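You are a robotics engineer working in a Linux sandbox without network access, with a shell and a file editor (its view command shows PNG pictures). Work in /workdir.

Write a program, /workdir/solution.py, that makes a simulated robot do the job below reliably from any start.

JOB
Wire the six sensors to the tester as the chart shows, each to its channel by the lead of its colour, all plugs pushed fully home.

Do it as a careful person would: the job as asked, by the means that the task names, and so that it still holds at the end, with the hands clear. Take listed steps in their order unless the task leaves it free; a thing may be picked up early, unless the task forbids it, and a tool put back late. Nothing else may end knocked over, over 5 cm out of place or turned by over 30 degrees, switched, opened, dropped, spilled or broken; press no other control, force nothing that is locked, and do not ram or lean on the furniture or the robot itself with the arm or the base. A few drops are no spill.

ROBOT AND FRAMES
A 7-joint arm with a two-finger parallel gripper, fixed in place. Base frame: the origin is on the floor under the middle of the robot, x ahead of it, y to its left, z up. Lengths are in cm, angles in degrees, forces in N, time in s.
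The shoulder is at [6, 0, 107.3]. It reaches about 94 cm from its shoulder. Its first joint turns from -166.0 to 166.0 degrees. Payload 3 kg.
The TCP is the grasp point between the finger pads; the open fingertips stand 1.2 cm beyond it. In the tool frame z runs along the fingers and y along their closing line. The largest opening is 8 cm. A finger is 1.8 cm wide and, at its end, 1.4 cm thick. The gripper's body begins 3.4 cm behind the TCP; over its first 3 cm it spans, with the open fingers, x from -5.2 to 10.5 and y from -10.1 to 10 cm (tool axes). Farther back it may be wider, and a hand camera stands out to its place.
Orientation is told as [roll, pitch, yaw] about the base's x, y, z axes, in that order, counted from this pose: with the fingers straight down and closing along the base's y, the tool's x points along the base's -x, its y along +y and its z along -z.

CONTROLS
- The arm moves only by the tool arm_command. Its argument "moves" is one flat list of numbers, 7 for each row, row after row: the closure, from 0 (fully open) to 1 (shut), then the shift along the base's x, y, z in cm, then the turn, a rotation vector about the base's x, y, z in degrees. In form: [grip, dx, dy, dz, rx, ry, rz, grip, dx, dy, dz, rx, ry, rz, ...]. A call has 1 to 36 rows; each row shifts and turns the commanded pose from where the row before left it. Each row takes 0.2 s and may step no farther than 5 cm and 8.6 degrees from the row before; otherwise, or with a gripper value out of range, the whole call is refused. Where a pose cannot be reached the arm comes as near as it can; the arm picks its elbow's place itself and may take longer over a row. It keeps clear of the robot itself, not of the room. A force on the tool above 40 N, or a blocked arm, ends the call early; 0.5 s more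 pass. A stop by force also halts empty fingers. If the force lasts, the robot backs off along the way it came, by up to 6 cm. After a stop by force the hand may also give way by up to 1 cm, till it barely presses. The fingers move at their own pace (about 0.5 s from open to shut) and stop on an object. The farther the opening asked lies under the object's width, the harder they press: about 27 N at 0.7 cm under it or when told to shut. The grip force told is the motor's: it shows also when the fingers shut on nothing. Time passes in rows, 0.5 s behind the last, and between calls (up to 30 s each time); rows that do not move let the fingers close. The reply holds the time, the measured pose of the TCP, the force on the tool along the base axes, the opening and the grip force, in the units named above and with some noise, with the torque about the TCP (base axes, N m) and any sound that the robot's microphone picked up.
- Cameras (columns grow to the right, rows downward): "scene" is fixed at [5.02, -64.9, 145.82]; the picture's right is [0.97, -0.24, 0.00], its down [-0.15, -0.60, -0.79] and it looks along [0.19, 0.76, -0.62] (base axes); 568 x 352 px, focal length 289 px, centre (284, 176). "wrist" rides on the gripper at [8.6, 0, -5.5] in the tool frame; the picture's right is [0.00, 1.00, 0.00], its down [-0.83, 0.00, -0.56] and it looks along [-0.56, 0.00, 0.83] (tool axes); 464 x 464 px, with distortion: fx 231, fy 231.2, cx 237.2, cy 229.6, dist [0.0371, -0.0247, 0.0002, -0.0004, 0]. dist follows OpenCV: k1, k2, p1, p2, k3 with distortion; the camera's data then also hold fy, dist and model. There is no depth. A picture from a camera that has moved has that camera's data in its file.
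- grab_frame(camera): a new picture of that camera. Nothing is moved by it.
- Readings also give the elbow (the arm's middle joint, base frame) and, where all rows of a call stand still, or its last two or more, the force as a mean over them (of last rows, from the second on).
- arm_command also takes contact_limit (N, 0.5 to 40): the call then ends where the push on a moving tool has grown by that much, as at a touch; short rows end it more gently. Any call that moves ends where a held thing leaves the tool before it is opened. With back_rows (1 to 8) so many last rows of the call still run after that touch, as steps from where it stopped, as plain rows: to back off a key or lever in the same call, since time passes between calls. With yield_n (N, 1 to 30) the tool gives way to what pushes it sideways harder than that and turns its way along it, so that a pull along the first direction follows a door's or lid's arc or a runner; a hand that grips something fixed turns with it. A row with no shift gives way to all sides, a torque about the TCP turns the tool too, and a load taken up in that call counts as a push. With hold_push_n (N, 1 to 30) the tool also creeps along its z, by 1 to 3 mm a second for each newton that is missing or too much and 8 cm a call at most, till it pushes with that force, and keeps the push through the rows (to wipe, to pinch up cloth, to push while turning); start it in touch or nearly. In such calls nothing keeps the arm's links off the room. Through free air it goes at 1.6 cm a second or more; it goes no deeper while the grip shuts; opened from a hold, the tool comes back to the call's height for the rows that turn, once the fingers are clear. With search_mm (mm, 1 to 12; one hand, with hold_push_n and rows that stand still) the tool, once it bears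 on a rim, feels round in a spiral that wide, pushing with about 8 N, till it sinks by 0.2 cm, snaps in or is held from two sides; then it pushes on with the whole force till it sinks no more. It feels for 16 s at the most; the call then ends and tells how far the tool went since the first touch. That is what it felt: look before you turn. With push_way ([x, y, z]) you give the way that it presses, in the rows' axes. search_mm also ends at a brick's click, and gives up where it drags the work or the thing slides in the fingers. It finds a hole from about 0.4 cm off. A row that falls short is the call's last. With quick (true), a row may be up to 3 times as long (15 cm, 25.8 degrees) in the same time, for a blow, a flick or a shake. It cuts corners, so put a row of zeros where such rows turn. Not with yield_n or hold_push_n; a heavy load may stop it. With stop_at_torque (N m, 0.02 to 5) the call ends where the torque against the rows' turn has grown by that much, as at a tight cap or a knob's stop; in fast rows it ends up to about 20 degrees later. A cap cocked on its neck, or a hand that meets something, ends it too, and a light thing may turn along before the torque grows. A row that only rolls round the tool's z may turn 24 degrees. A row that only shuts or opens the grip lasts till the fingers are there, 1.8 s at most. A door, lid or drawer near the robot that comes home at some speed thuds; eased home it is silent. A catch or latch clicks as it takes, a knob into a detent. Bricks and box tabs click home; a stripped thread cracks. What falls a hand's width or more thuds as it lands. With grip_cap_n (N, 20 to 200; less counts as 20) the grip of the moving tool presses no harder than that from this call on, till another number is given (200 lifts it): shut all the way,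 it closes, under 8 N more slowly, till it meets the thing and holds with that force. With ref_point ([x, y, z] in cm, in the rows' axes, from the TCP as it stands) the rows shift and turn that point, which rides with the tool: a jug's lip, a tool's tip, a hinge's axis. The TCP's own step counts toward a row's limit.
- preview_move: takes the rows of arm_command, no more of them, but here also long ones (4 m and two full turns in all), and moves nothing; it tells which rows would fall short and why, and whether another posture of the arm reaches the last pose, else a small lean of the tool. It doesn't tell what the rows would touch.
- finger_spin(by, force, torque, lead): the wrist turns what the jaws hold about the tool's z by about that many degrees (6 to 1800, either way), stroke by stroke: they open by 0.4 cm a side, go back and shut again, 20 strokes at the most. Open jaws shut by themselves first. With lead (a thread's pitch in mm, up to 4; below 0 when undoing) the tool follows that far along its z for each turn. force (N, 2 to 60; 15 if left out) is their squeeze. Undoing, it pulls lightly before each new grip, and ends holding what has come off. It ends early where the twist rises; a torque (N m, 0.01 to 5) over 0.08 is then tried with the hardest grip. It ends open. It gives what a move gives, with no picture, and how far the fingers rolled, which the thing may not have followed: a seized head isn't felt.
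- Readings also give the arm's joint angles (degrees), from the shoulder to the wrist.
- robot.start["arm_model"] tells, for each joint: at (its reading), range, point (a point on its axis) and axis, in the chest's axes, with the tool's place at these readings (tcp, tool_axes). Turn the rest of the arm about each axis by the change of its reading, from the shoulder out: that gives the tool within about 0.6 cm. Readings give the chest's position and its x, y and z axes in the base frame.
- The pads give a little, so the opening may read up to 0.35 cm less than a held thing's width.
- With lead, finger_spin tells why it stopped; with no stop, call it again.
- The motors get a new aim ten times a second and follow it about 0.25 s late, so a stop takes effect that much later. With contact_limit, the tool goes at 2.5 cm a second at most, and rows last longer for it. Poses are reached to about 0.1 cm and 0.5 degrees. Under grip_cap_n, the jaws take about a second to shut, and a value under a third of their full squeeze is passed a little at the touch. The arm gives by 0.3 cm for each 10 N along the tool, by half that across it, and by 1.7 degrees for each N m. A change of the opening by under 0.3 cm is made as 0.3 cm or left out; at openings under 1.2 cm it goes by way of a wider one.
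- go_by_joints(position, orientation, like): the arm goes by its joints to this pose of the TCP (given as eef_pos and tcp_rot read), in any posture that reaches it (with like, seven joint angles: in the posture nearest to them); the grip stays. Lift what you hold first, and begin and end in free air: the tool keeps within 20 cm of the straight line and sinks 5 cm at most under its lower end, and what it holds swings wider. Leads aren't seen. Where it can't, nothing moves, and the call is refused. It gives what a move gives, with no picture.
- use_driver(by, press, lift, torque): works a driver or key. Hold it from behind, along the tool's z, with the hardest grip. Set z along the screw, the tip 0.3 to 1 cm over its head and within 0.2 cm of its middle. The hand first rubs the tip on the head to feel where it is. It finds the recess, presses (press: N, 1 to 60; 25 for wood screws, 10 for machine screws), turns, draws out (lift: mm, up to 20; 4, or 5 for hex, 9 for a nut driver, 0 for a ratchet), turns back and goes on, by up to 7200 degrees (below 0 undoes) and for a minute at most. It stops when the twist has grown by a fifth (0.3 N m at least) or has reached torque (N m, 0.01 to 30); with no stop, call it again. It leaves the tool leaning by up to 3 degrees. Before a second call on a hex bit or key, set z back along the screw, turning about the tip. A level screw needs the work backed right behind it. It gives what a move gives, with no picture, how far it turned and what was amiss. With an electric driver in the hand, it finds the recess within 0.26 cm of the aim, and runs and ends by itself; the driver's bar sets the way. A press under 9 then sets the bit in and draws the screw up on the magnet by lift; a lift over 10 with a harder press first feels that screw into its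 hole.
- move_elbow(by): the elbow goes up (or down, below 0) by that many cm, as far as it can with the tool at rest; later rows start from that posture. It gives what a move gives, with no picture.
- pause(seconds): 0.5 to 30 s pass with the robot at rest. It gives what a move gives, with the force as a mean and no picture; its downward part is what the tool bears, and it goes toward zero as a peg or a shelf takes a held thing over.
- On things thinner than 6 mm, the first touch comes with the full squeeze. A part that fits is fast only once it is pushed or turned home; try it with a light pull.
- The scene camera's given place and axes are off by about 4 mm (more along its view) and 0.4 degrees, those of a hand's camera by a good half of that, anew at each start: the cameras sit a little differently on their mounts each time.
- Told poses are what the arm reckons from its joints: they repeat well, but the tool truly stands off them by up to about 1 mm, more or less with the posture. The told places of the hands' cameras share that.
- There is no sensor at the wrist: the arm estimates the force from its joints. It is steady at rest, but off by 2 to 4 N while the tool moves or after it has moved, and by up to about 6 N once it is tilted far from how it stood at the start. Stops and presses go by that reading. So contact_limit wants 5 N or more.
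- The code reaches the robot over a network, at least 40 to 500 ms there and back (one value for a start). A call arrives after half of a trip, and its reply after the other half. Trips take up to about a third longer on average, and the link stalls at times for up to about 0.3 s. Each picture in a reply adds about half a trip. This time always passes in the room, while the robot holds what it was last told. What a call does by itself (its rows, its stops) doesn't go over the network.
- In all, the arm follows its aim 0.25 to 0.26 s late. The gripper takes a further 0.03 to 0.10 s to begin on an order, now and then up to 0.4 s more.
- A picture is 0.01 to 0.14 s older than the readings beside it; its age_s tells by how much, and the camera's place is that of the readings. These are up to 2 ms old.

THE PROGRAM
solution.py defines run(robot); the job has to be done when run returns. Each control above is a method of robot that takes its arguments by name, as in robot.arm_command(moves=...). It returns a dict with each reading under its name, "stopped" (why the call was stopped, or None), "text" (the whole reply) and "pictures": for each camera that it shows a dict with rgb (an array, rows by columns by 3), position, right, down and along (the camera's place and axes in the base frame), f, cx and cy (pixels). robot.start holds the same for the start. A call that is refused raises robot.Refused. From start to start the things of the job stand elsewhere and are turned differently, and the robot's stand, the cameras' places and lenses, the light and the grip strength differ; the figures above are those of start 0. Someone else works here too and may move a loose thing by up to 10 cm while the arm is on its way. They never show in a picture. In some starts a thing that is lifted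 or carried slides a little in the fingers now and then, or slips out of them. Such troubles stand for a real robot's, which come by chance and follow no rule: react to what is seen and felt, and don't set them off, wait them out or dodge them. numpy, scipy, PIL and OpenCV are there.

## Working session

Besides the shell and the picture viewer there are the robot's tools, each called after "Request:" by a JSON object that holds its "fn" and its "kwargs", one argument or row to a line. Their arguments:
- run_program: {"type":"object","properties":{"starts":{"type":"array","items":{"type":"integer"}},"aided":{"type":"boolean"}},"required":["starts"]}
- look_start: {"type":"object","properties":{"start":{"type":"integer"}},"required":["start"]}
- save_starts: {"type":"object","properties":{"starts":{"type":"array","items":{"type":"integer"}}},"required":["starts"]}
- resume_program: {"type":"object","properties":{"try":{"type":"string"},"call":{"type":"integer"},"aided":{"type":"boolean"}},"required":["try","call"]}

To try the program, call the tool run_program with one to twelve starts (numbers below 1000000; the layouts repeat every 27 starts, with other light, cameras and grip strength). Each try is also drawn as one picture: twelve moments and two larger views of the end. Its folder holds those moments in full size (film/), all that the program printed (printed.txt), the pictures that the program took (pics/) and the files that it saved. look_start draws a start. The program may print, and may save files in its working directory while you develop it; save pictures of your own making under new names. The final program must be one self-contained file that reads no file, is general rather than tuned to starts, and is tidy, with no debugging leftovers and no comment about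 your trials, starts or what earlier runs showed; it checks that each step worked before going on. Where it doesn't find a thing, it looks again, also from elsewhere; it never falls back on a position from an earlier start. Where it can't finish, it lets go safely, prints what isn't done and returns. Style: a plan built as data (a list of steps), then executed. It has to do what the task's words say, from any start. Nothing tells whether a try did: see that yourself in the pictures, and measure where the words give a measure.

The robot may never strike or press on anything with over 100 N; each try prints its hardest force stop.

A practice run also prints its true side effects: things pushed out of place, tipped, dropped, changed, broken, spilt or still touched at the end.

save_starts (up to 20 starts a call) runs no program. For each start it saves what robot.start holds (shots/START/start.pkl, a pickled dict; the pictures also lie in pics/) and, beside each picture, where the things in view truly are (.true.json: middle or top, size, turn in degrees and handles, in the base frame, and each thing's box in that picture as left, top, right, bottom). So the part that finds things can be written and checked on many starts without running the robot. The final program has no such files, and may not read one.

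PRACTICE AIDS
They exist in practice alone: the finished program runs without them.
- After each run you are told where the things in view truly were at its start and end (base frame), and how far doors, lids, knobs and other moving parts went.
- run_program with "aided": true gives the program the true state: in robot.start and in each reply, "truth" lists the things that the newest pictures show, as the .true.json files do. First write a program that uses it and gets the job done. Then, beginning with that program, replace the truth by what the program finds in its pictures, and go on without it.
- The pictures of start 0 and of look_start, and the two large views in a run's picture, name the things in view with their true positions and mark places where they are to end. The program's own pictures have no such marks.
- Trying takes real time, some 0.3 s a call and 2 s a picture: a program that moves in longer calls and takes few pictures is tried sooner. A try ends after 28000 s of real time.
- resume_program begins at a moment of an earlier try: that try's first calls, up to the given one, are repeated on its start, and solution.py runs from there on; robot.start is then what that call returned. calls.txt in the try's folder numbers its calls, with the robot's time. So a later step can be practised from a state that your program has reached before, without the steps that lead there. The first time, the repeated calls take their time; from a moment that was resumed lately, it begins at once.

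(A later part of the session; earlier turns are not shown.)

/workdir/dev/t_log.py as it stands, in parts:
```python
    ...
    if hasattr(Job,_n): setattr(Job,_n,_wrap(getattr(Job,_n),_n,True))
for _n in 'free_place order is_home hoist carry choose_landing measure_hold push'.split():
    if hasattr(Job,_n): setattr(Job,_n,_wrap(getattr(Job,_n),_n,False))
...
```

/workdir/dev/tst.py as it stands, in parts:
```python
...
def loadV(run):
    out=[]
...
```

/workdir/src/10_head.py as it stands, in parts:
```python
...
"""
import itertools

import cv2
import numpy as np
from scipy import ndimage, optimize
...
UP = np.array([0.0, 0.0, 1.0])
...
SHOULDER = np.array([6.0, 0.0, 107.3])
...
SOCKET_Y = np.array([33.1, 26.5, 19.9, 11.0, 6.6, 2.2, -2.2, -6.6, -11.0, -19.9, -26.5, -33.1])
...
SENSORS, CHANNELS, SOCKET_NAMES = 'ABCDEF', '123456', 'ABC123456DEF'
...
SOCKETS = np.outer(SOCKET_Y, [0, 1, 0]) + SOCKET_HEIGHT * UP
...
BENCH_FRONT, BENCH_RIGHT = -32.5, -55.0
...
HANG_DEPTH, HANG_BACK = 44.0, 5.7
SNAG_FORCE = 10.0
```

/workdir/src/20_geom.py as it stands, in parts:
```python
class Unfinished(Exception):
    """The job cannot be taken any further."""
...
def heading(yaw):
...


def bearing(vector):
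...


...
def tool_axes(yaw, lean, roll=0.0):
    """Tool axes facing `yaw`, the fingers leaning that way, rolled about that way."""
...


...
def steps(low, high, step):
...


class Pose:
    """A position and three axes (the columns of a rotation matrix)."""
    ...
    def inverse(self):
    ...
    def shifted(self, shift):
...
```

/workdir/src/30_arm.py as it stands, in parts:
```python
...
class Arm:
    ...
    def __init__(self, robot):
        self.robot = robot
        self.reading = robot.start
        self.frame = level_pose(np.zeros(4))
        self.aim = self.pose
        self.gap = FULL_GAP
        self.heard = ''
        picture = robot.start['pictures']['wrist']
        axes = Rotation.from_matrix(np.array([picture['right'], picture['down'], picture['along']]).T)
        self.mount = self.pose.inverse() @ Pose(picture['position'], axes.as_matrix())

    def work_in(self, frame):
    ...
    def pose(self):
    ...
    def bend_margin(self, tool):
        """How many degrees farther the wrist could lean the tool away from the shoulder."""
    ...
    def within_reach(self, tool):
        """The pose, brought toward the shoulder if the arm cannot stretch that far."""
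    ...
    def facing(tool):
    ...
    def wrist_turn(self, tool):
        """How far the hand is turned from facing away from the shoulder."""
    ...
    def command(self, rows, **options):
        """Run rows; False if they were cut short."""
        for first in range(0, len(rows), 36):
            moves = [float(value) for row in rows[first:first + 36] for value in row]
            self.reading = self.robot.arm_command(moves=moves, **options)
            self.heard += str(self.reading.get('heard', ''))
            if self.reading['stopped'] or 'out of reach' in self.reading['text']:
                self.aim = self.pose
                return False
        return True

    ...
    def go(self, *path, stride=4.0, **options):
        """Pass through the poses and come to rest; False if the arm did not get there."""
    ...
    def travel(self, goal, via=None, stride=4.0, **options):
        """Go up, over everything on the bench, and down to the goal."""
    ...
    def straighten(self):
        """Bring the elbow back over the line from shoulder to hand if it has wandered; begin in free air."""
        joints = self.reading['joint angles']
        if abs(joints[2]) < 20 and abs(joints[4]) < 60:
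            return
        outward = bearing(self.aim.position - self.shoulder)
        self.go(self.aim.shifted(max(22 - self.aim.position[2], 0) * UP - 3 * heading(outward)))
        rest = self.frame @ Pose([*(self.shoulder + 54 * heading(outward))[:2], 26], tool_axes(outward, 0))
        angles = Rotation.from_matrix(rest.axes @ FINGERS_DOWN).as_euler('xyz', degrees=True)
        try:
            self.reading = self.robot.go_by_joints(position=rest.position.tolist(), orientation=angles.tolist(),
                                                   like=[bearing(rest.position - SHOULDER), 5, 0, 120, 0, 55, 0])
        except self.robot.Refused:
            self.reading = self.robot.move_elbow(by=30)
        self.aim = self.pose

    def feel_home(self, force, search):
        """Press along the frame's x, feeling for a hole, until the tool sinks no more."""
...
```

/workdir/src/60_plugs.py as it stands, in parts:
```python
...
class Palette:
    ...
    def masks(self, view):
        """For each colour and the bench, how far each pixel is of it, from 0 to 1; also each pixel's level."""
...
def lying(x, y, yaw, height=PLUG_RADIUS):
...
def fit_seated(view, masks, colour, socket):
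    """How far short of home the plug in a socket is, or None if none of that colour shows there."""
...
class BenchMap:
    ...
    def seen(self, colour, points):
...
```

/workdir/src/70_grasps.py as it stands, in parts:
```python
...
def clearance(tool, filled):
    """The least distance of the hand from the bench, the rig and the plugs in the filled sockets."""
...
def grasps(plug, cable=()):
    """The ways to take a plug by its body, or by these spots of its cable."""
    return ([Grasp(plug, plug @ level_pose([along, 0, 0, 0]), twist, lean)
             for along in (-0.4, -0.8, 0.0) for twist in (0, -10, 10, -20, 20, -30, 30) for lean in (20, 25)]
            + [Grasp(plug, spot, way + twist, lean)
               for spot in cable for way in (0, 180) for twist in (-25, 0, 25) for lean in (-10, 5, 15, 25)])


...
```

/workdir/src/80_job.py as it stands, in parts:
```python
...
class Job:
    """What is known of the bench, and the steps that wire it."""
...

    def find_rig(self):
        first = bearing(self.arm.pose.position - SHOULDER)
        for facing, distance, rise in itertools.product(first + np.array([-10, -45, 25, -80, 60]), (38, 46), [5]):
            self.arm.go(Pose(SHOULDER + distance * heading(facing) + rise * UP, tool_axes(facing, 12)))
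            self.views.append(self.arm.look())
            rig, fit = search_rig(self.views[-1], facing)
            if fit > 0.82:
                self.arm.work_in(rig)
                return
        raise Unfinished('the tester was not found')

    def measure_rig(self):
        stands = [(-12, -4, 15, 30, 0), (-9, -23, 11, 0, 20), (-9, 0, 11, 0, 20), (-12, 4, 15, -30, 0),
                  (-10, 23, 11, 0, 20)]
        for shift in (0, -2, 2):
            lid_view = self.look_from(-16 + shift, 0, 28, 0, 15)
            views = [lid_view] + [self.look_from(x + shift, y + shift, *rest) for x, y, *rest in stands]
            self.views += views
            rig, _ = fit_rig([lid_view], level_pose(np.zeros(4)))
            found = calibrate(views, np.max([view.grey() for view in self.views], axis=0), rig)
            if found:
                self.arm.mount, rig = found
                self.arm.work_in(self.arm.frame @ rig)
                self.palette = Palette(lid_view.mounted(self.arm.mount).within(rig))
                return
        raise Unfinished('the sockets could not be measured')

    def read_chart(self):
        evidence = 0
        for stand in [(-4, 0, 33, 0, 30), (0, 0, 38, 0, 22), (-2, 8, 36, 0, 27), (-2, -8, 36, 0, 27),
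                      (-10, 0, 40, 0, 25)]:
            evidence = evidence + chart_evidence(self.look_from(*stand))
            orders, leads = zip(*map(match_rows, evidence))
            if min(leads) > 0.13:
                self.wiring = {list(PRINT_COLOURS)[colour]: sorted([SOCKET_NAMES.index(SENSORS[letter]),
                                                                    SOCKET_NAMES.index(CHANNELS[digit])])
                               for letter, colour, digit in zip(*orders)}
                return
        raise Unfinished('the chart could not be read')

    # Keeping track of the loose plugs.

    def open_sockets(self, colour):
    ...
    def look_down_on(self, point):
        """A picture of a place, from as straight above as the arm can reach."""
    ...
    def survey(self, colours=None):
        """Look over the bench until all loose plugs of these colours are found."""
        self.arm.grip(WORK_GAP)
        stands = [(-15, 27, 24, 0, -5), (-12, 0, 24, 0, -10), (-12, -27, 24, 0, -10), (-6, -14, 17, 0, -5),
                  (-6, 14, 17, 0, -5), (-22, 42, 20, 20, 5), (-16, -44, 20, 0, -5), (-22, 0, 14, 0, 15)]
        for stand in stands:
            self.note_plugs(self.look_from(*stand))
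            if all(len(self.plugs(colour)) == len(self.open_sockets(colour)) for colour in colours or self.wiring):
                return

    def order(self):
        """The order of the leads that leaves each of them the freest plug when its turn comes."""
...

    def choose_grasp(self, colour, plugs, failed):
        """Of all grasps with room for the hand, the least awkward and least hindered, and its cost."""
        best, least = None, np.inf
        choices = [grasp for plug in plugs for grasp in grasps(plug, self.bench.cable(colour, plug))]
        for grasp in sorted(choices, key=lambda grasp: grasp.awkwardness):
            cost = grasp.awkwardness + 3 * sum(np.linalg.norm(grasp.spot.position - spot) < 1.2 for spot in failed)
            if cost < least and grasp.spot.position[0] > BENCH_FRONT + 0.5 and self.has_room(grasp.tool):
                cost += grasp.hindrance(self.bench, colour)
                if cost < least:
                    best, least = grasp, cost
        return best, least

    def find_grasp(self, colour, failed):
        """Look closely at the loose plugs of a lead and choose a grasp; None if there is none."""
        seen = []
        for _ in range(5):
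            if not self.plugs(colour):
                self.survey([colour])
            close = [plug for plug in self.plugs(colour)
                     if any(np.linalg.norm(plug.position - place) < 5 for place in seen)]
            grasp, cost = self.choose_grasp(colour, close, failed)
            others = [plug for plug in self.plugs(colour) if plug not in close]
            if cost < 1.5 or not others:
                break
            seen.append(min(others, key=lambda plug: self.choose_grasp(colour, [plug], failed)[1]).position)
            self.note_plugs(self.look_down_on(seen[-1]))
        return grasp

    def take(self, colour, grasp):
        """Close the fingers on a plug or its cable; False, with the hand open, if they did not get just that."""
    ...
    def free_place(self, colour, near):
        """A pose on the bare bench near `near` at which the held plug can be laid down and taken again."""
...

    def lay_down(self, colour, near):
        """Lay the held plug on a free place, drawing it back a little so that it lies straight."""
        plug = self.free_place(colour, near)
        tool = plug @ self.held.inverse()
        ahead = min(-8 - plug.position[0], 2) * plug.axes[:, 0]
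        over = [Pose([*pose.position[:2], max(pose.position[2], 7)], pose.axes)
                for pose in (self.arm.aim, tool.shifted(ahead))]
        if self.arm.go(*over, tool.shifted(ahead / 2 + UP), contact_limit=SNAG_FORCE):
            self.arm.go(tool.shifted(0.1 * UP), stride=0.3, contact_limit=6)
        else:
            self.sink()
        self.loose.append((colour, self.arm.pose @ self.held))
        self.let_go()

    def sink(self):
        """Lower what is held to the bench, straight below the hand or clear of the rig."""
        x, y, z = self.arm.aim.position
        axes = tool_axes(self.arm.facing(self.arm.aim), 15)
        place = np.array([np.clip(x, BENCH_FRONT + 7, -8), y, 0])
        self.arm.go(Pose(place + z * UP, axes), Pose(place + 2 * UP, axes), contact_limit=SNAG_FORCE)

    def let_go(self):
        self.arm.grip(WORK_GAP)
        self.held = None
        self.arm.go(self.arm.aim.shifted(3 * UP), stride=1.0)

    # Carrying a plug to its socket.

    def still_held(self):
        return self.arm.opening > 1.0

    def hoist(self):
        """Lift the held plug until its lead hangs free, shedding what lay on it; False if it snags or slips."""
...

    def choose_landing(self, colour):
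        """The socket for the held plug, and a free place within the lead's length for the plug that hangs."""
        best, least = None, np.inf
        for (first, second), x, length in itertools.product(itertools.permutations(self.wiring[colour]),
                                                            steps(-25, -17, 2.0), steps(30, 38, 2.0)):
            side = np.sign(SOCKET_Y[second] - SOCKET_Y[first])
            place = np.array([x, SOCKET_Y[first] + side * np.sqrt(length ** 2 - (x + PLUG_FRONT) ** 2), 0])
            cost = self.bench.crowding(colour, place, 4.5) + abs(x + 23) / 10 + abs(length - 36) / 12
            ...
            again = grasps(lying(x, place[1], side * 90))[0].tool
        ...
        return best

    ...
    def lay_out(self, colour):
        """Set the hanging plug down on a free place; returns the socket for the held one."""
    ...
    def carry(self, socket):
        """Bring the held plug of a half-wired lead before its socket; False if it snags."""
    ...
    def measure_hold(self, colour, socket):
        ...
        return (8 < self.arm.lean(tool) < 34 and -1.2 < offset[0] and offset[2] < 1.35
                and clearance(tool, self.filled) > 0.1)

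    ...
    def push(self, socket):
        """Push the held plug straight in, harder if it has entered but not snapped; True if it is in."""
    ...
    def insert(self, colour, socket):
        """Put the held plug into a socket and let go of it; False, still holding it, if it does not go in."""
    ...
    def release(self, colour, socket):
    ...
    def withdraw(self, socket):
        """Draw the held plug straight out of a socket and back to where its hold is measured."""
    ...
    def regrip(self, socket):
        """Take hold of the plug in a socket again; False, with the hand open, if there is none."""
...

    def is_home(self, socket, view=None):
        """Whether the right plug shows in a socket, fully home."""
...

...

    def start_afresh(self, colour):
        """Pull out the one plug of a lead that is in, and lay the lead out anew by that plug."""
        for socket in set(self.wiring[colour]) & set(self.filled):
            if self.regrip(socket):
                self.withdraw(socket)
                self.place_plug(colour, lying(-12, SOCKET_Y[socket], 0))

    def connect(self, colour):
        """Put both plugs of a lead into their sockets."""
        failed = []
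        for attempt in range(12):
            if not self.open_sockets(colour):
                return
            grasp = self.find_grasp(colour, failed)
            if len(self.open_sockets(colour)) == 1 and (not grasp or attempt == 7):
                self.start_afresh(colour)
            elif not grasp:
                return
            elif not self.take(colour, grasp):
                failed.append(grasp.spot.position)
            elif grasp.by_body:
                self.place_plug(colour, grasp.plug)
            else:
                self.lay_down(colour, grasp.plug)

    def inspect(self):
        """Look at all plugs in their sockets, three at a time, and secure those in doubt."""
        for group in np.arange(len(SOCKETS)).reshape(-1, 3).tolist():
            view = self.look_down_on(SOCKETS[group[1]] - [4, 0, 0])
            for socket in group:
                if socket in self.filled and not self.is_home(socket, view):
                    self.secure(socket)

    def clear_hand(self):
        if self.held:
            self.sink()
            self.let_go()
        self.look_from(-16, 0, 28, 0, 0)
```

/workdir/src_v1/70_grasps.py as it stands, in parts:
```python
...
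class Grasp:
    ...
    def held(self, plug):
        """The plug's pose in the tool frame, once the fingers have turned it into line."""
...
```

```bash
cd /workdir && dev/lg 012_start16 236 256; sed -n '236,252p' runs/012_start16/j.txt | head -0; awk '$1>=240 && $1<=251' runs/012_start16/j.txt; echo; dev/lg 012_start9 146 165;  awk '$1>=149 && $1<=161' runs/012_start9/j.txt; echo; dev/lg 012_start10 95 106
```

```text
237  choose_landing(blue) -> [5,[-23.0,31.1,0.0]]
241  insert(blue,5)
242    fit_held [[0.05,0.02,-2.47],0.80]
242   measure_hold(blue,5) -> True
244    * push T(-2.73,2.19,5.06 y-0 l17) F[0.1,-0.4,0.2] gap 1.30 g35  touch
245   push(5) -> False
245   withdraw(5)
248    fit_held [[-0.02,-0.09,2.82],0.88]
248   measure_hold(blue,5) -> True
250   * insert T(-1.99,2.15,5.07 y0 l20 r1) F[-8.6,0.3,0.7] gap 1.30 g35 snap sank [0.46, 0.44, 0.01]
254   fit_seated(blue,5) -> 0.04
256  take(blue,G(P(-22.40,27.11 y86) -0.4 c0.0 y86 l20))
240 connect arm_c T(-18.65,28.81,37.99 y49 l20 r0) [74, 7, 16, 108, -1, 45, -4] d[-0.05, 0.02, -0.01] 0.1 F1
241 connect arm_c T(-15.96,2.05,8.94 y0 l-8 r-0) [64, 23, 2, 125, 3, 39, 18] d[0.04, -0.15, -0.06] 0.1 F1
243 insert arm_c T(-3.65,2.17,5.06 y-0 l18 r-0) [70, 38, -7, 116, -8, 10, 27] d[-0.04, -0.03, 0.04] 0.1 F3
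244 push arm_c T(-2.73,2.19,5.06 y-0 l17 r-0) [69, 39, -7, 114, -7, 11, 26] d[-2.01, -0.01, 0.04] 0.3 F0
245 push arm_c T(-2.73,2.18,5.05 y-0 l17 r0) [69, 39, -6, 114, -7, 11, 26] d[-0.01, -0.01, -0.01] 0.5 F1
246 withdraw arm_c T(-4.66,2.25,5.05 y-0 l17 r0) [70, 37, -7, 118, -8, 9, 27] d[0.07, 0.07, 0.0] 0.0 F1
247 withdraw arm_c T(-16.01,2.15,8.96 y0 l-8 r-0) [63, 23, 3, 126, 2, 39, 19] d[-0.01, -0.05, -0.04] 0.3 F2
249 insert arm_c T(-3.70,2.18,5.11 y0 l20 r0) [71, 38, -9, 117, -10, 6, 30] d[-0.06, -0.02, 0.02] 0.4 F2
250 insert arm_c T(-1.99,2.15,5.07 y0 l20 r1) [68, 40, -6, 114, -10, 8, 28] d[1.7, -0.04, -0.04] 0.6 F9
251 insert arm_c T(-2.11,2.15,5.08 y0 l20 r1) [68, 40, -6, 114, -10, 8, 28] d[-0.12, 0.01, 0.01] 0.0 F1

149   * take T(-22.87,-29.08,1.60 y-87 l20) F[0.7,-0.1,1.1] gap 1.29 g32
150  insert(orange,11)
151    fit_held [[0.09,-0.06,-1.35],0.89]
151   measure_hold(orange,11) -> True
153    * push T(-2.76,-33.13,4.99 y0 l18) F[-1.9,0.2,0.3] gap 1.29 g32  touch
154   push(11) -> False
154   withdraw(11)
157    fit_held [[-0.01,0.01,-0.55],0.90]
157   measure_hold(orange,11) -> True
159   * insert T(-2.27,-33.21,5.24 y2 l15) F[-9.1,0.0,1.0] gap 1.29 g31  sank [0.38, 0.25, 0.21]
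160    * push T(-1.96,-33.11,5.06 y0 l18) F[-0.6,-0.3,0.9] gap 1.29 g31 snap touch
161   push(11) -> True
165   fit_seated(orange,11) -> -0.02
165 connect(white)
149 take arm_c T(-22.87,-29.08,1.60 y-87 l20 r0) [63, 31, -35, 145, -26, 3, 100] d[-0.01, 0.01, -0.01] 0.0 F1
150 carry arm_c T(-16.10,-33.00,9.04 y-0 l-8 r-0) [31, 23, -8, 125, 0, 39, -22] d[-0.1, 0.1, 0.04] 0.4 F1
152 insert arm_c T(-3.62,-33.14,5.13 y0 l19 r-0) [22, 38, 5, 115, 16, 9, -35] d[0.05, -0.04, 0.03] 0.1 F2
153 push arm_c T(-2.76,-33.13,4.99 y0 l18 r0) [23, 39, 4, 113, 16, 11, -34] d[-2.0, -0.03, -0.11] 0.7 F2
154 push arm_c T(-2.76,-33.13,4.98 y-0 l18 r0) [23, 39, 5, 113, 16, 10, -34] d[0.0, 0.0, -0.01] 0.5 F2
155 withdraw arm_c T(-4.70,-33.11,5.05 y0 l19 r0) [20, 37, 7, 117, 17, 8, -36] d[0.07, 0.02, 0.07] 0.2 F1
156 withdraw arm_c T(-15.99,-33.15,8.97 y0 l-8 r0) [31, 24, -8, 124, 0, 40, -22] d[0.01, -0.05, -0.03] 0.4 F3
158 insert arm_c T(-3.69,-33.02,5.12 y0 l18 r-0) [22, 38, 5, 115, 17, 10, -35] d[-0.04, 0.08, 0.02] 0.3 F0
159 insert arm_c T(-2.27,-33.21,5.24 y2 l15 r-0) [24, 40, 3, 110, 14, 16, -33] d[1.42, -0.19, 0.12] 3.7 F9
160 push arm_c T(-1.96,-33.11,5.06 y0 l18 r0) [24, 40, 4, 111, 15, 12, -33] d[-1.2, -0.01, -0.04] 0.4 F1
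161 push arm_c T(-1.96,-33.11,5.06 y0 l18 r0) [24, 40, 4, 111, 15, 13, -33] d[0.0, 0.0, 0.0] 0.0 F1

95  take(yellow,G(P(-22.86,39.20 y89) 0.0 c2.0 y109 l20))
100   * take T(-22.94,39.19,1.61 y110 l20) F[-2.3,1.5,3.4] gap 1.33 g27
101  insert(yellow,0)
102    fit_held [[-0.2,-0.03,2.99],0.90]
102   measure_hold(yellow,0) -> False
102  insert -> False
102  lay_down(yellow,P(-14.00,33.10 y0))
102   free_place(yellow,P(-14.00,33.10 y0)) -> P(-10.00,27.10 y0)
```

```bash
cd /workdir && dev/lg 012_start0 187 245 | grep -v "fit_\|still_lies" | cut -c1-140; cat dev/sv; python3 - <<'E'
import sys; sys.path.insert(0,'dev')
from tst import *
print([(v.call,v.tag[-12:]) for v in loadV('012_start0') if 185<v.call<245])
E
```

```text
187 connect(red)
189  go_by_joints
191  take(red,G(P(-13.54,-6.93 y-30) 0.0 c0.6 y-20 l20))
196   * take T(-13.55,-6.91,1.57 y-20 l20) F[0.4,0.4,-0.6] gap 1.31 g28
197   * hoist T(-12.80,-7.25,15.36 y6 l33) F[3.8,-2.8,-3.7] gap 1.31 g28  touch
197  hoist() -> False
197  lay_down(red,P(-13.54,-6.93 y-30))
197   free_place(red,P(-13.54,-6.93 y-30)) -> P(-24.00,-8.93 y-15)
198   * lay_down T(-14.74,-7.86,13.15 y1 l30 r1) F[7.1,-1.5,-6.2] gap 1.31 g27  touch
198   sink()
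205  take(red,G(P(-14.77,-7.95 y-2) 0.0 c2.8 y-2 l20))
210   * take T(-14.64,-7.82,1.73 y-2 l20) F[2.8,4.9,3.0] gap 1.33 g27
211   * hoist T(-13.12,-7.96,15.29 y9 l33) F[6.0,2.2,-3.6] gap 1.31 g26  touch
211  hoist() -> False
211  lay_down(red,P(-14.77,-7.95 y-2))
211   free_place(red,P(-14.77,-7.95 y-2)) -> P(-24.00,-9.95 y-1)
212   * lay_down T(-21.58,-9.90,7.81 y-0 l21) F[1.6,0.6,0.0] gap 0.00 g20  the held thing left the tool; the commanded pose is
212   sink()
221  take(red,G(P(-10.15,-1.21 y8) -8.9 c6.2 y-0 l5))
226   * take T(-18.97,-2.06,1.37 y0 l5) F[1.2,1.6,0.2] gap 0.32 g27
226  lay_down(red,P(-10.15,-1.21 y8))
226   free_place(red,P(-10.15,-1.21 y8)) -> P(-12.00,6.79 y4)
232  take(red,G(P(-11.98,5.87 y3) -0.4 c0.0 y3 l20))
237   * take T(-12.33,5.86,1.60 y3 l20) F[-0.6,2.3,-0.9] gap 1.31 g27
240  choose_landing(red) -> [2,[-25.0,-10.0,0.0]]
244  insert(red,2)
245   measure_hold(red,2) -> True
#!/usr/bin/env python3
import sys; sys.path.insert(0,'/workdir/dev')
from tst import *
run=sys.argv[1]; V=loadV(run); sel=[]
for a in sys.argv[2].split(','):
    lo,hi=(a.split('-')*2)[:2]; sel+=[v for v in V if int(lo)<=v.call<=int(hi)]
k=float(sys.argv[3]) if len(sys.argv)>3 else 1
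n=min(len(sel),int(1900/(464*k)))
save('a',sheet([up(v.rgb[:424],k,txt=f'{v.call}') for v in sel],n)); print([v.call for v in sel])
[(187, 'nect/is_home'), (191, 'connect'), (193, 'connect/take'), (203, 'connect'), (205, 'connect'), (207, 'connect/take'), (217, 'connect'), (219, 'connect'), (221, 'connect'), (223, 'connect/take'), (232, 'connect'), (234, 'connect/take'), (240, 'connect')]
```

```bash
cd /workdir && rm -f v/a.png; dev/sv 012_start0 187,191,203,205,217,219,221,232 1.0
```

```text
[187, 191, 203, 205, 217, 219, 221, 232]
```

View /workdir/v/a.png

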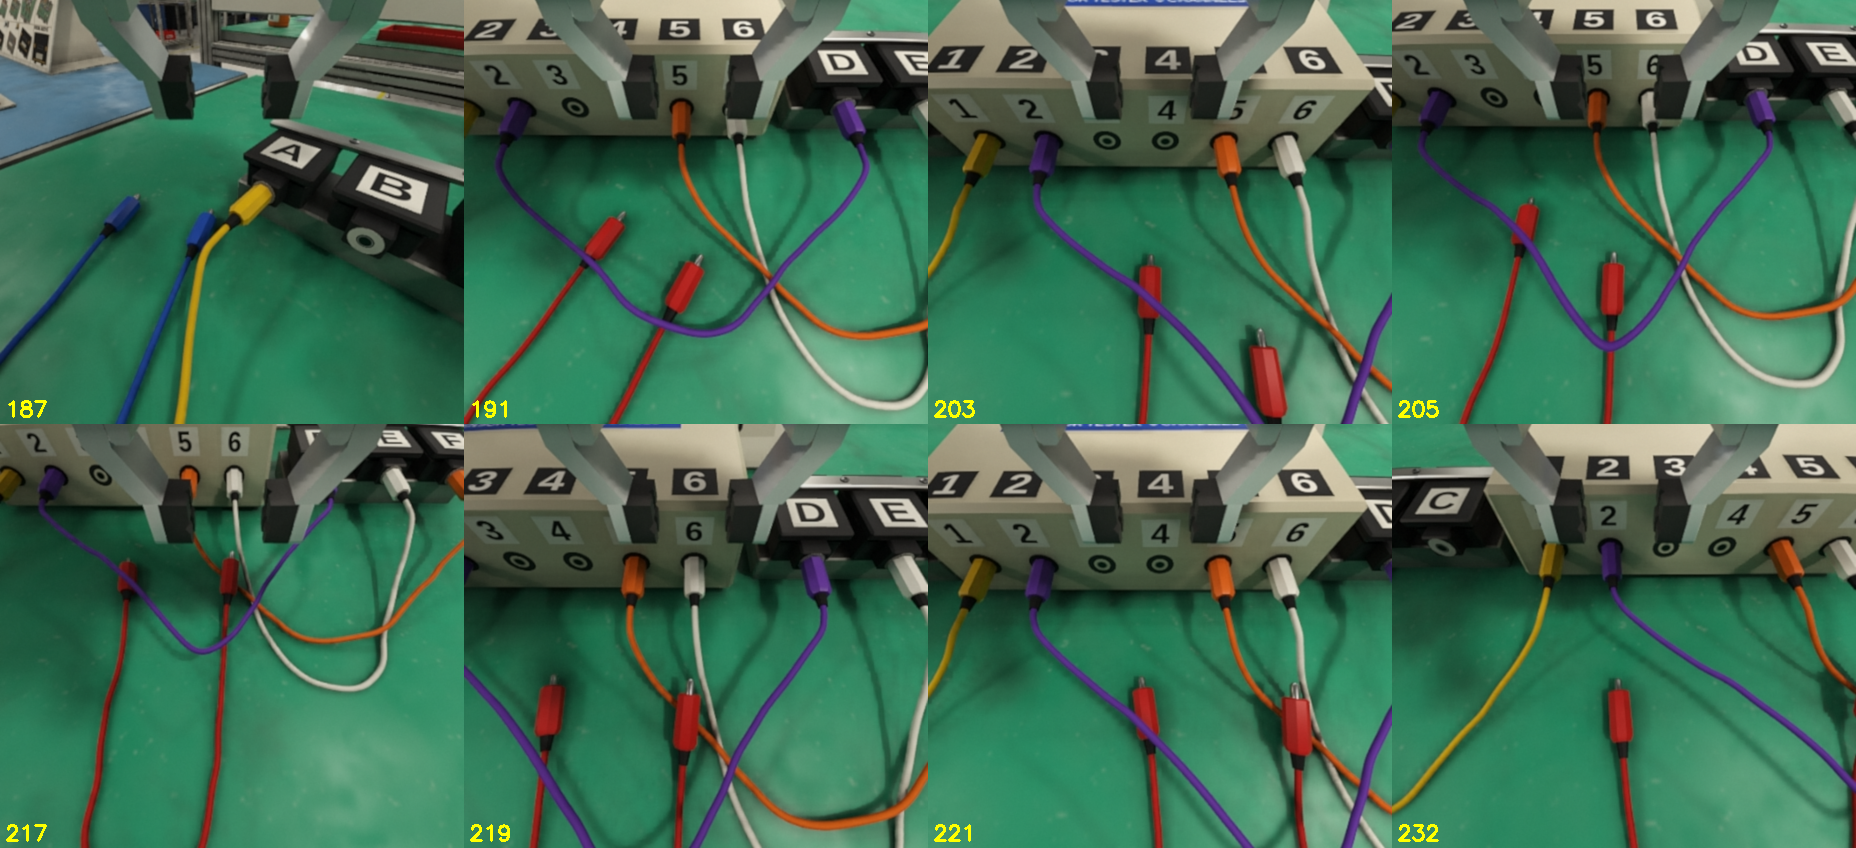

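```bash
cd /workdir && ls runs/011_start0; sed -n '/def hoist/,/return arm.go/p' runs/011_start0/solution.py 2>/dev/null; awk '$1>=29 && $1<=75' runs/012_start9/j.txt | cut -c1-100 | sed 's/ d\[.*//; s/arm_c //; s/, /,/g'
```

```text
V.pkl
calls.txt
film
film.png
o.txt
pics
printed.txt
solution.py
    def hoist(self):
        """Lift the held plug until its lead hangs free, shedding what lay on it; False if it snags or slips."""
        arm, start = self.arm, self.arm.aim
        x, y, _ = start.position
        outward = bearing(start.position - arm.shoulder)
        turned = arm.wrist_turn(start)
        path = []
        for z, share, keep, most in ((6, 0.2, 0.9, 25), (13, 0.8, 0.5, 40), (24, 1, 0.2, 45), (HANG_DEPTH + 6, 1, 0, 35)):
            poses = [Pose([x + share * (np.clip(x, -15, -8) - x), y, z], tool_axes(outward + keep * turned, lean))
                     for lean in steps(most, 10, 5.0)]
            path.append(arm.within_reach(next((pose for pose in poses if arm.bend_margin(pose) > 8), poses[-1])))
        return arm.go(*path, contact_limit=SNAG_FORCE) and self.still_held()
30 connect T(-14.92,-26.19,23.97 y-0 l-10 r0) [76,10,-47,122,5,61,-19]
31 connect go_by T(-13.20,-26.75,26.01 y-15 l-0 r0) [31,3,-1,125,0,51,0]
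32 connect T(-1.88,14.60,11.93 y-0 l-5 r0) [57,42,13,89,-8,55,27]
34 take T(-8.68,15.42,8.68 y11 l20 r0) [68,31,0,121,-29,9,41]
36 take T(-8.67,15.44,3.07 y11 l20 r0) [72,39,-4,118,-30,4,44]
37 take T(-8.68,15.44,1.59 y11 l20 r0) [73,42,-6,117,-31,2,45]
38 take T(-8.68,15.42,1.58 y11 l20 r0) [73,42,-6,117,-31,2,45]
39 hoist T(-8.73,15.46,49.93 y26 l35 r0) [40,-7,30,114,6,38,-4]
40 connect T(-17.93,7.71,49.10 y-0 l0 r-0) [36,-10,29,105,5,84,19]
42 connect T(-17.46,48.07,48.87 y52 l20 r-0) [73,37,42,56,-28,75,10]
43 connect T(-17.47,48.06,48.87 y52 l20 r-0) [73,37,42,56,-28,75,10]
44 connect T(-17.09,40.74,38.00 y52 l20 r0) [54,24,45,93,-20,51,7]
45 connect T(-15.92,11.08,9.05 y-0 l-8 r0) [42,28,27,122,-14,41,34]
47 insert T(-3.48,11.00,5.07 y-0 l17 r-0) [56,40,8,110,-37,17,51]
48 push T(-2.00,11.01,5.04 y0 l17 r-0) [55,42,9,107,-36,19,49]
49 push T(-2.00,11.00,5.03 y0 l17 r0) [55,42,9,107,-36,18,49]
50 insert T(-1.96,11.00,5.02 y0 l17 r-0) [56,42,8,107,-36,18,50]
51 insert T(-1.95,10.99,8.08 y0 l17 r-0) [54,38,10,109,-35,20,48]
52 is_home T(2.33,10.31,11.93 y0 l-5 r0) [47,48,22,81,-17,59,27]
54 connect T(-0.57,9.40,22.07 y0 l-5 r0) [43,34,25,88,-13,65,26]
55 connect go_by T(-14.05,4.86,26.03 y18 l-0 r0) [61,3,2,125,0,51,0]
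56 connect T(-14.09,42.10,11.93 y0 l-5 r-0) [86,52,8,70,-3,62,47]
58 take T(-22.05,35.02,8.52 y87 l5 r0) [69,37,24,109,-20,34,-28]
60 take T(-22.14,35.13,2.95 y87 l5 r-0) [72,44,20,107,-21,29,-27]
61 take T(-22.06,35.11,1.37 y87 l5 r-0) [73,46,19,106,-22,28,-26]
62 take T(-22.05,35.10,1.37 y87 l5 r-0) [73,46,19,106,-22,28,-26]
63 lay_down T(-21.27,23.32,2.38 y51 l5 r0) [70,34,12,125,-16,17,-2]
64 lay_down T(-22.13,22.70,1.49 y51 l5 r-0) [72,35,10,126,-17,15,0]
65 lay_down T(-22.13,22.70,1.49 y52 l5 r-0) [71,35,10,126,-17,15,-1]
66 lay_down T(-22.12,22.72,4.54 y52 l5 r-0) [70,30,12,128,-16,18,-2]
67 connect T(-11.43,25.33,11.96 y-0 l-5 r-0) [74,36,6,99,-1,50,35]
69 take T(-18.60,26.88,8.53 y61 l20 r0) [61,32,21,126,-14,7,-15]
71 take T(-18.78,26.87,3.13 y61 l20 r0) [65,39,16,124,-15,1,-14]
72 take T(-18.67,26.91,1.54 y61 l20 r-0) [67,41,14,123,-16,-1,-13]
73 take T(-18.65,26.91,1.55 y61 l20 r-0) [67,41,14,123,-16,-1,-13]
74 carry T(-16.01,33.06,9.01 y0 l-8 r0) [80,42,8,93,0,51,41]
```

```bash
cd /workdir && cp -r src src_v2 && python3 - <<'E'
def sub(p,old,new):
    s=open(p).read(); assert s.count(old)==1,(p,old,s.count(old)); open(p,'w').write(s.replace(old,new))
def between(p,a,b,new):
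    s=open(p).read(); i=s.index(a); j=s.index(b,i) if b else len(s); open(p,'w').write(s[:i]+new+s[j:])
A='src/30_arm.py'; J='src/80_job.py'
sub(A,"""        self.heard = ''
        picture""","""        self.heard = ''
        self.cramped = False
        picture""")
sub(A,"""            if self.reading['stopped'] or 'out of reach' in self.reading['text']:
""","""            short = 'out of reach' in self.reading['text']
            self.cramped |= short
            if short or self.reading['stopped']:
""")
sub(A,'''        """Bring the elbow back over the line from shoulder to hand if it has wandered; begin in free air."""
        joints = self.reading['joint angles']
        if abs(joints[2]) < 20 and abs(joints[4]) < 60:
            return
''','''        """Take up the usual posture again if the elbow has wandered or a move fell short."""
        joints = self.reading['joint angles']
        if abs(joints[2]) < 20 and abs(joints[4]) < 60 and not self.cramped:
            return
''')
sub(A,"""            self.reading = self.robot.move_elbow(by=30)
        self.aim = self.pose
""","""            self.reading = self.robot.move_elbow(by=30)
        self.aim = self.pose
        self.cramped = False
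""")
sub('src/70_grasps.py',"(-0.4, -0.8, 0.0)","(-0.4, -0.8, -0.1)")
between(J,"    def lay_down(self","    def let_go",'''    def lay_down(self, colour, near):
        """Lay the held plug on a free place, drawing it back a little so that it lies straight."""
        arm, plug = self.arm, self.free_place(colour, near)
        tool = plug @ self.held.inverse()
        ahead = min(-8 - plug.position[0], 2) * plug.axes[:, 0]
        over = [pose.shifted(max(7 - pose.position[2], 0) * UP) for pose in (arm.aim, tool.shifted(ahead))]
        if arm.go(*over, tool.shifted(ahead / 2 + UP), contact_limit=SNAG_FORCE):
            arm.go(tool.shifted(0.1 * UP), stride=0.3, contact_limit=6)
        else:
            self.sink()
        self.leave(colour)

    def sink(self):
        """Lower what is held to the bench, straight below the hand or clear of the rig."""
        arm = self.arm
        for _ in range(3):
            x, y, z = arm.aim.position
            axes = tool_axes(arm.facing(arm.aim), 15)
            below = arm.within_reach(Pose([np.clip(x, BENCH_FRONT + 7, -11), y, 2], axes))
            over = arm.within_reach(below.shifted((z - 2) * UP))
            if arm.go(over, below, contact_limit=SNAG_FORCE) or arm.aim.position[2] < 5:
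                return
            if arm.cramped:
                arm.straighten()

    def leave(self, colour):
        """Let go of a plug that rests on the bench, noting where it lies."""
        plug = self.arm.pose @ self.held
        self.loose.append((colour, lying(*plug.position[:2], plug.yaw)))
        self.let_go()

''')
between(J,"    def hoist(self","    def choose_landing",'''    def hoist(self):
        """Lift the held plug until its lead hangs free; False if it snags or slips.

        The way leads toward the sockets and tips the plug up, so that a wired lead lying on it slides off behind.
        """
        arm, start = self.arm, self.arm.aim
        x, y, _ = start.position
        outward, turned = bearing(start.position - arm.shoulder), arm.wrist_turn(start)
        path = []
        for ahead, z, keep, most in ((x, 6.5, 0.8, 22), (max(x, -6), 11, 0.2, 30), (-3, 19, 0, 38),
                                     (-8, HANG_DEPTH + 6, 0, 35)):
            poses = [Pose([ahead, y, z], tool_axes(outward + keep * turned, lean)) for lean in steps(most, 10, 4.0)]
            path.append(arm.within_reach(next((pose for pose in poses if arm.bend_margin(pose) > 8), poses[-1])))
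        return arm.go(*path, contact_limit=SNAG_FORCE) and self.still_held()

''')
sub(J,"clearance(tool, self.filled) > 0.1)","clearance(tool, self.filled) > 0)")
between(J,"    def is_home(self","    def start_afresh",'''    def seen_short(self, socket, view=None):
        """How far short of home the plug in a socket shows, or None if it does not show."""
        view = view or self.look_down_on(SOCKETS[socket] - [4, 0, 0])
        return fit_seated(view, self.palette.masks(view), self.filled[socket], socket)

    def is_home(self, socket, view=None):
        short = self.seen_short(socket, view)
        return short is not None and short < (0.2 if socket in self.snapped else 0.08)

    def secure(self, socket):
        """Look at the plug in a socket; push it again if in doubt, and take it out if it still shows short."""
        colour = self.filled[socket]
        if self.is_home(socket) or not self.regrip(socket):
            return
        self.push(socket)
        self.release(colour, socket)
        if (self.seen_short(socket) or 0) < 0.2:
            self.snapped.add(socket)
        elif self.regrip(socket):
            self.withdraw(socket)
            self.put_aside(colour, socket)

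    def put_aside(self, colour, socket):
        """Lay a plug that did not go into its socket where it can be taken anew."""
        if self.arm.opening > 0.08:
            self.lay_down(colour, lying(-14, SOCKET_Y[socket], 0))
        else:
            self.let_go()

    def place_plug(self, colour):
        """Bring the plug just taken to its socket and put it in; False if it snagged on the way."""
        sockets = self.open_sockets(colour)
        if not (self.hoist() if len(sockets) == 2 else self.carry(sockets[0])):
            if self.arm.opening < 0.08:
                self.let_go()
                return True
            self.sink()
            self.leave(colour)
            return False
        socket = self.lay_out(colour) if len(sockets) == 2 else sockets[0]
        if self.insert(colour, socket):
            self.secure(socket)
        else:
            self.put_aside(colour, socket)
        return True

''')
between(J,"    def start_afresh",None,'''    def start_afresh(self, colour):
        """Pull out the one plug of a lead that is in, and lay the lead out anew by that plug."""
        for socket in set(self.wiring[colour]) & set(self.filled):
            if self.regrip(socket):
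                self.withdraw(socket)
                self.place_plug(colour)

    def connect(self, colour):
        """Put both plugs of a lead into their sockets; True if they are in."""
        failed, snagged = [], False
        for attempt in range(12):
            if not self.open_sockets(colour):
                break
            grasp = self.find_grasp(colour, failed, snagged)
            if len(self.open_sockets(colour)) == 1 and (not grasp or attempt == 7):
                self.start_afresh(colour)
            elif not grasp:
                break
            elif not self.take(colour, grasp):
                failed.append(grasp.spot.position)
            elif grasp.by_body:
                snagged = not self.place_plug(colour)
            else:
                self.lay_down(colour, grasp.plug)
                snagged = False
        return not self.open_sockets(colour)

    def inspect(self):
        """Look at the plugs in their sockets, three at a time, and secure those in doubt; True if none was."""
        doubtful = False
        for group in np.arange(len(SOCKETS)).reshape(-1, 3).tolist():
            view = self.look_down_on(SOCKETS[group[1]] - [4, 0, 0])
            for socket in group:
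                if socket in self.filled and not self.is_home(socket, view):
                    doubtful = True
                    self.secure(socket)
        return not doubtful

    def clear_hand(self):
        """Set down whatever is held and take the hand up, away from the work."""
        if self.held:
            self.sink()
            self.let_go()
        if self.palette:
            self.arm.travel(Pose([-16, 0, 28], tool_axes(0, 0)))

    def undone(self):
        """What is left to do, in words."""
        if not self.wiring:
            return ['no sensor is wired']
        return [f'the {colour} lead is not in socket {SOCKET_NAMES[socket]}'
                for colour in self.wiring for socket in self.open_sockets(colour)]
''')
sub(J,"def choose_grasp(self, colour, plugs, failed):","def choose_grasp(self, colour, plugs, failed, snagged):")
sub(J,"""for spot in failed)
""","""for spot in failed)
            cost += 6 * (snagged and grasp.by_body)
""")
sub(J,"def find_grasp(self, colour, failed):","def find_grasp(self, colour, failed, snagged):")
sub(J,"self.choose_grasp(colour, close, failed)","self.choose_grasp(colour, close, failed, snagged)")
sub(J,"""            seen.append(min(others, key=lambda plug: self.choose_grasp(colour, [plug], failed)[1]).position)
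""","""            seen.append(min(others, key=lambda plug: self.choose_grasp(colour, [plug], failed, snagged)[1]).position)
""")
E
sed -n 1,58p src/40_rig.py; cat src/50_chart.py
```

```text
# ---------------------------------------------------------------- tester and sensors

def lid_pattern(step):
    """Points on the tester's lid in the rig frame, and how light each one is."""
    points = area((0.4, 12.4), (-14, 14), step)
    x, y = points[..., 0], points[..., 1]
    off_label = np.abs(y[..., None] - SOCKET_Y[ON_TESTER]).min(axis=-1)
    labels = np.clip((1.4 - np.maximum(np.abs(x - 2.4), off_label)) / step + 0.5, 0, 1)
    strip = np.clip(np.minimum(1.1 - np.abs(x - 10.4), 10 - np.abs(y)) / step + 0.5, 0, 1)
    light = cv2.GaussianBlur((1 - 0.7 * labels - 0.6 * strip).astype(np.float32), (0, 0), 0.25 / step)
    return points + TESTER_TOP * UP, light


def fit_rig(views, rig):
    """Refine the rig's pose on the pattern of the tester's lid; also tells how well it fits."""
    points, light = lid_pattern(0.2)
    reds = [cv2.GaussianBlur(view.rgb[..., 0].astype(np.float32), (0, 0), 0.8) for view in views]

    def score(numbers):
        lid = level_pose(numbers)(points)
        return np.mean([likeness(view.sample(lid, red), light) for view, red in zip(views, reds)])

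    numbers = np.r_[rig.position, rig.yaw]
    for _ in range(2):
        numbers, fit = climb(score, numbers, np.array([0.6, 0.6, 0.6, 2.0]))
    return level_pose(numbers), fit


def search_rig(view, facing):
    """The best match for the tester's lid at any bench height, and how well it fits."""
    step = 0.4
    points, light = lid_pattern(step)
    red = view.rgb[..., 0].astype(np.float32)
    middle = SHOULDER + 68 * heading(facing)
    span = steps(-52, 52, step)
    centre = (len(span) - 1) / 2
    grain = np.random.default_rng(0).normal(0, 4, (len(span), len(span))).astype(np.float32)
    matches = []
    for height in SHOULDER[2] + steps(-36, -12, 2.0):
        plan = view.sample(area((-52, 52), (-52, 52), step) + [middle[0], middle[1], height], red)
        for yaw in facing + steps(-70, 70, 5.0):
            turned = cv2.warpAffine(plan, cv2.getRotationMatrix2D((centre, centre), -yaw, 1), plan.shape)
            _, fit, _, (column, row) = cv2.minMaxLoc(cv2.matchTemplate(turned + grain, light,
                                                                       cv2.TM_CCOEFF_NORMED))
            corner = turn('z', yaw) @ ([span[row], span[column], 0] - points[0, 0])
            matches.append((fit, level_pose([*(corner + [middle[0], middle[1], height]), yaw])))
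    matches.sort(key=lambda match: -match[0])
    return max((fit_rig([view], rig) for _, rig in matches[:4]), key=lambda found: found[1])


def find_ring(view, rig, socket, span):
    """The pixel of a socket's ring, or None if none shows within `span` of its place."""
    centre = rig(SOCKETS[socket])
    step = 0.05
    across = steps(-1.25, 1.25, step)
    radius = np.hypot(*np.meshgrid(across, across))


# ---------------------------------------------------------------- the chart

def chart_points(upward, leftward):
    return grid(np.outer(upward, CHART_SLOPE), np.outer(leftward, [0, 1, 0]))


def chart_pattern(step):
    """Points on the chart in its own frame, and how much ink a chart has there."""
    upward, leftward = steps(29.5, 7, step), steps(19, -19, step)
    up, left = np.meshgrid(upward, leftward, indexing='ij')
    ink = np.zeros(up.shape, np.float32)
    blocks = [(28.6, 0, 0.8, 18.4, 0.5)] + [(26.2, column, 0.6, 3.5, 0.5) for column in (15.4, 0, -15.2)]
    for row in CHART_ROWS:
        blocks += [(row, LETTER_COLUMN, 1.2, 0.7, 0.8), (row, DIGIT_COLUMN, 1.2, 0.7, 0.8),
                   (row, 0, 0.45, 11.6, 0.7), (row, 0, 1.15, 5.0, 0.7)]
    for row, column, half_height, half_width, amount in blocks:
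        inside = np.minimum(half_height - np.abs(up - row), half_width - np.abs(left - column))
        ink = np.maximum(ink, amount * np.clip(inside / step + 0.5, 0, 1).astype(np.float32))
    return chart_points(upward, leftward), cv2.GaussianBlur(ink, (0, 0), 0.2 / step)


def find_chart(view):
    """The chart's pose behind the tester, and how well it fits."""
    step = 0.25
    points, ink = chart_pattern(step)
    dark = -view.rgb.min(axis=2).astype(np.float32)
    upward, leftward = steps(31, 5.5, step), steps(44, -44, step)
    grain = np.random.default_rng(0).normal(0, 3, (len(upward), len(leftward))).astype(np.float32)
    matches = []
    for depth, yaw in itertools.product(steps(10, 34, 1.5), steps(-21, 21, 3.0)):
        plane = level_pose([depth, 0, 0, yaw])
        face = view.sample(plane(chart_points(upward, leftward)), dark) + grain
        _, fit, _, (column, row) = cv2.minMaxLoc(cv2.matchTemplate(face, ink, cv2.TM_CCOEFF_NORMED))
        corner = plane(chart_points(upward[[row]], leftward[[column]])[0, 0] - points[0, 0])
        matches.append((fit, [*corner, yaw]))
    numbers, fit = climb(lambda numbers: likeness(view.sample(level_pose(numbers)(points), dark), ink),
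                         np.array(max(matches)[1]), np.array([0.6, 0.3, 0.3, 2.0]))
    return level_pose(numbers), fit


def sign_fits(view, chart, row, column, signs):
    """How much the sign in one place of the chart looks like each of `signs`; zero if like none."""
    step = 0.05
    patch = view.sample(chart(chart_points(row + steps(1.75, -1.75, step), column + steps(1.25, -1.25, step))),
                        -view.grey())
    fits = []
    for sign in signs:
        drawn = np.zeros((59, 37), np.float32)
        for stroke in STROKES[sign]:
            points = [(18 + 2.0 * (int(x) - 4.5), 29 - 4.7 * (int(y) - 4.5)) for x, y in stroke.split()]
            cv2.polylines(drawn, [np.round(points).astype(np.int32)], False, 1.0, 7)
        fits.append(max(cv2.matchTemplate(patch, cv2.GaussianBlur(drawn, (0, 0), blur), cv2.TM_CCOEFF_NORMED).max()
                        for blur in (2.5, 4.0)))
    return np.array(fits) * (max(fits) > 0.85)


def colour_fits(view, chart, row):
    """How much the bar in one row of the chart looks like each colour."""
    along = np.r_[steps(6, 10.5, 0.25), steps(-6, -10.5, 0.25)]
    bar = view.sample(chart(chart_points(row + steps(-0.1, 0.2, 0.1), along)))
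    paper = view.sample(chart(chart_points(row + np.array([1.1, -1.1]), along)))
    tint = np.median(bar, axis=(0, 1)) / np.maximum(np.median(paper, axis=(0, 1)), 1)
    return [1 - np.linalg.norm(tint - colour) for colour in PRINT_COLOURS.values()]


def match_rows(fits):
    """The best one-to-one choice for the rows, and its lead over the next best."""
    orders = np.array(list(itertools.permutations(range(len(fits)))))
    totals = fits[np.arange(len(fits)), orders].sum(axis=1)
    second, best = np.argsort(totals)[-2:]
    return orders[best], totals[best] - totals[second]


def chart_evidence(view):
    """Fits of letters, colours and digits for each row of the chart; zero for hidden rows."""
    chart, fit = find_chart(view)
    evidence = np.zeros((3, len(CHART_ROWS), 6))
    for index, row in enumerate(CHART_ROWS if fit > 0.55 else []):
        sight = chart((row - 1.5) * CHART_SLOPE) - view.camera.position
        if (view.camera.position + sight * (TESTER_DEPTH - view.camera.position[0]) / sight[0])[2] > TESTER_TOP:
            evidence[:, index] = [sign_fits(view, chart, row, LETTER_COLUMN, SENSORS),
                                  colour_fits(view, chart, row),
                                  sign_fits(view, chart, row, DIGIT_COLUMN, CHANNELS)]
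    return evidence
```

```bash
cd /workdir && cat > dev/ed.py <<'E'
def sub(p,old,new):
    s=open(p).read(); assert s.count(old)==1,(p,old,s.count(old)); open(p,'w').write(s.replace(old,new))
def between(p,a,b,new):
    s=open(p).read(); i=s.index(a); j=s.index(b,i) if b else len(s); open(p,'w').write(s[:i]+new+s[j:])
H='src/10_head.py'; A='src/30_arm.py'; J='src/80_job.py'; P='src/60_plugs.py'; G='src/70_grasps.py'
E
python3 - <<'E'
exec(open('dev/ed.py').read())
sub(J,"""                self.arm.work_in(rig)
                return
        raise Unfinished('the tester was not found')
""","""                self.arm.work_in(rig)
                return True
        return False
""")
sub(J,"""                return
        raise Unfinished('the sockets could not be measured')
""","""                return True
        return False
""")
sub(J,"""                return
        raise Unfinished('the chart could not be read')
""","""                return True
        return False
""")
sub(J,"""for colour in colours or self.wiring):
                return
""","""for colour in colours or self.wiring):
                return True
        return False
""")
sub(J,"""    def find_rig(self):
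        first = bearing(self.arm.pose.position - SHOULDER)
        for facing, distance, rise in itertools.product(first + np.array([-10, -45, 25, -80, 60]), (38, 46), [5]):
            self.arm.go(Pose(SHOULDER + distance * heading(facing) + rise * UP, tool_axes(facing, 12)))
""",'''    def find_rig(self):
        """Look round from above until the tester's lid shows, and work in the rig's frame from then on."""
        first = bearing(self.arm.pose.position - SHOULDER)
        for facing, distance in itertools.product(first + np.array([-10, -45, 25, -80, 60]), (38, 46)):
            self.arm.go(Pose(SHOULDER + distance * heading(facing) + 5 * UP, tool_axes(facing, 12)))
''')
sub(J,"""    def measure_rig(self):
""",'''    def measure_rig(self):
        """Fix the places of the sockets and of the camera on the hand, from pictures taken close by."""
''')
sub(J,"""    def read_chart(self):
""",'''    def read_chart(self):
        """Read which lead joins which sensor to which channel, from more places while it is in doubt."""
''')
sub(H,"import itertools\n","import itertools\nfrom collections import namedtuple\nfrom functools import partial\n")
open('src/90_run.py','w').write('''

# ---------------------------------------------------------------- the plan

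Step = namedtuple('Step', 'words action vital')
ROUNDS = 4


def preparation_plan(job):
    return [Step('find the tester', job.find_rig, vital=True),
            Step('measure the sockets', job.measure_rig, vital=True),
            Step('read the chart', job.read_chart, vital=True),
            Step('find all plugs', job.survey, vital=False)]


def wiring_plan(job):
    return ([Step(f'connect the {colour} lead', partial(job.connect, colour), vital=False) for colour in job.order()]
            + [Step('see that all plugs are home', job.inspect, vital=False)])


def execute(plan):
    """Take the steps in their order and return those that did not work; a vital one ends the job."""
    failed = []
    for step in plan:
        if not step.action():
            if step.vital:
                raise Unfinished(f'could not {step.words}')
            failed.append(step)
    return failed


def run(robot):
    job = Job(robot)
    try:
        execute(preparation_plan(job))
        plan = wiring_plan(job)
        for _ in range(ROUNDS):
            failed = execute(plan)
            if not failed:
                break
        troubles = [f'could not {step.words}' for step in failed]
    except (Unfinished, robot.Refused) as trouble:
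        troubles = [str(trouble)]
    job.clear_hand()
    for trouble in troubles + job.undone():
        print('Not done:', trouble)
''')
sub('dev/t_log.py',"for _n in 'free_place order is_home hoist carry choose_landing measure_hold push'","for _n in 'free_place order is_home hoist carry choose_landing measure_hold push'")
E
dev/mk; awk 'length>120{print FILENAME": "FNR}' src/*.py
```

```text
(no output)
```

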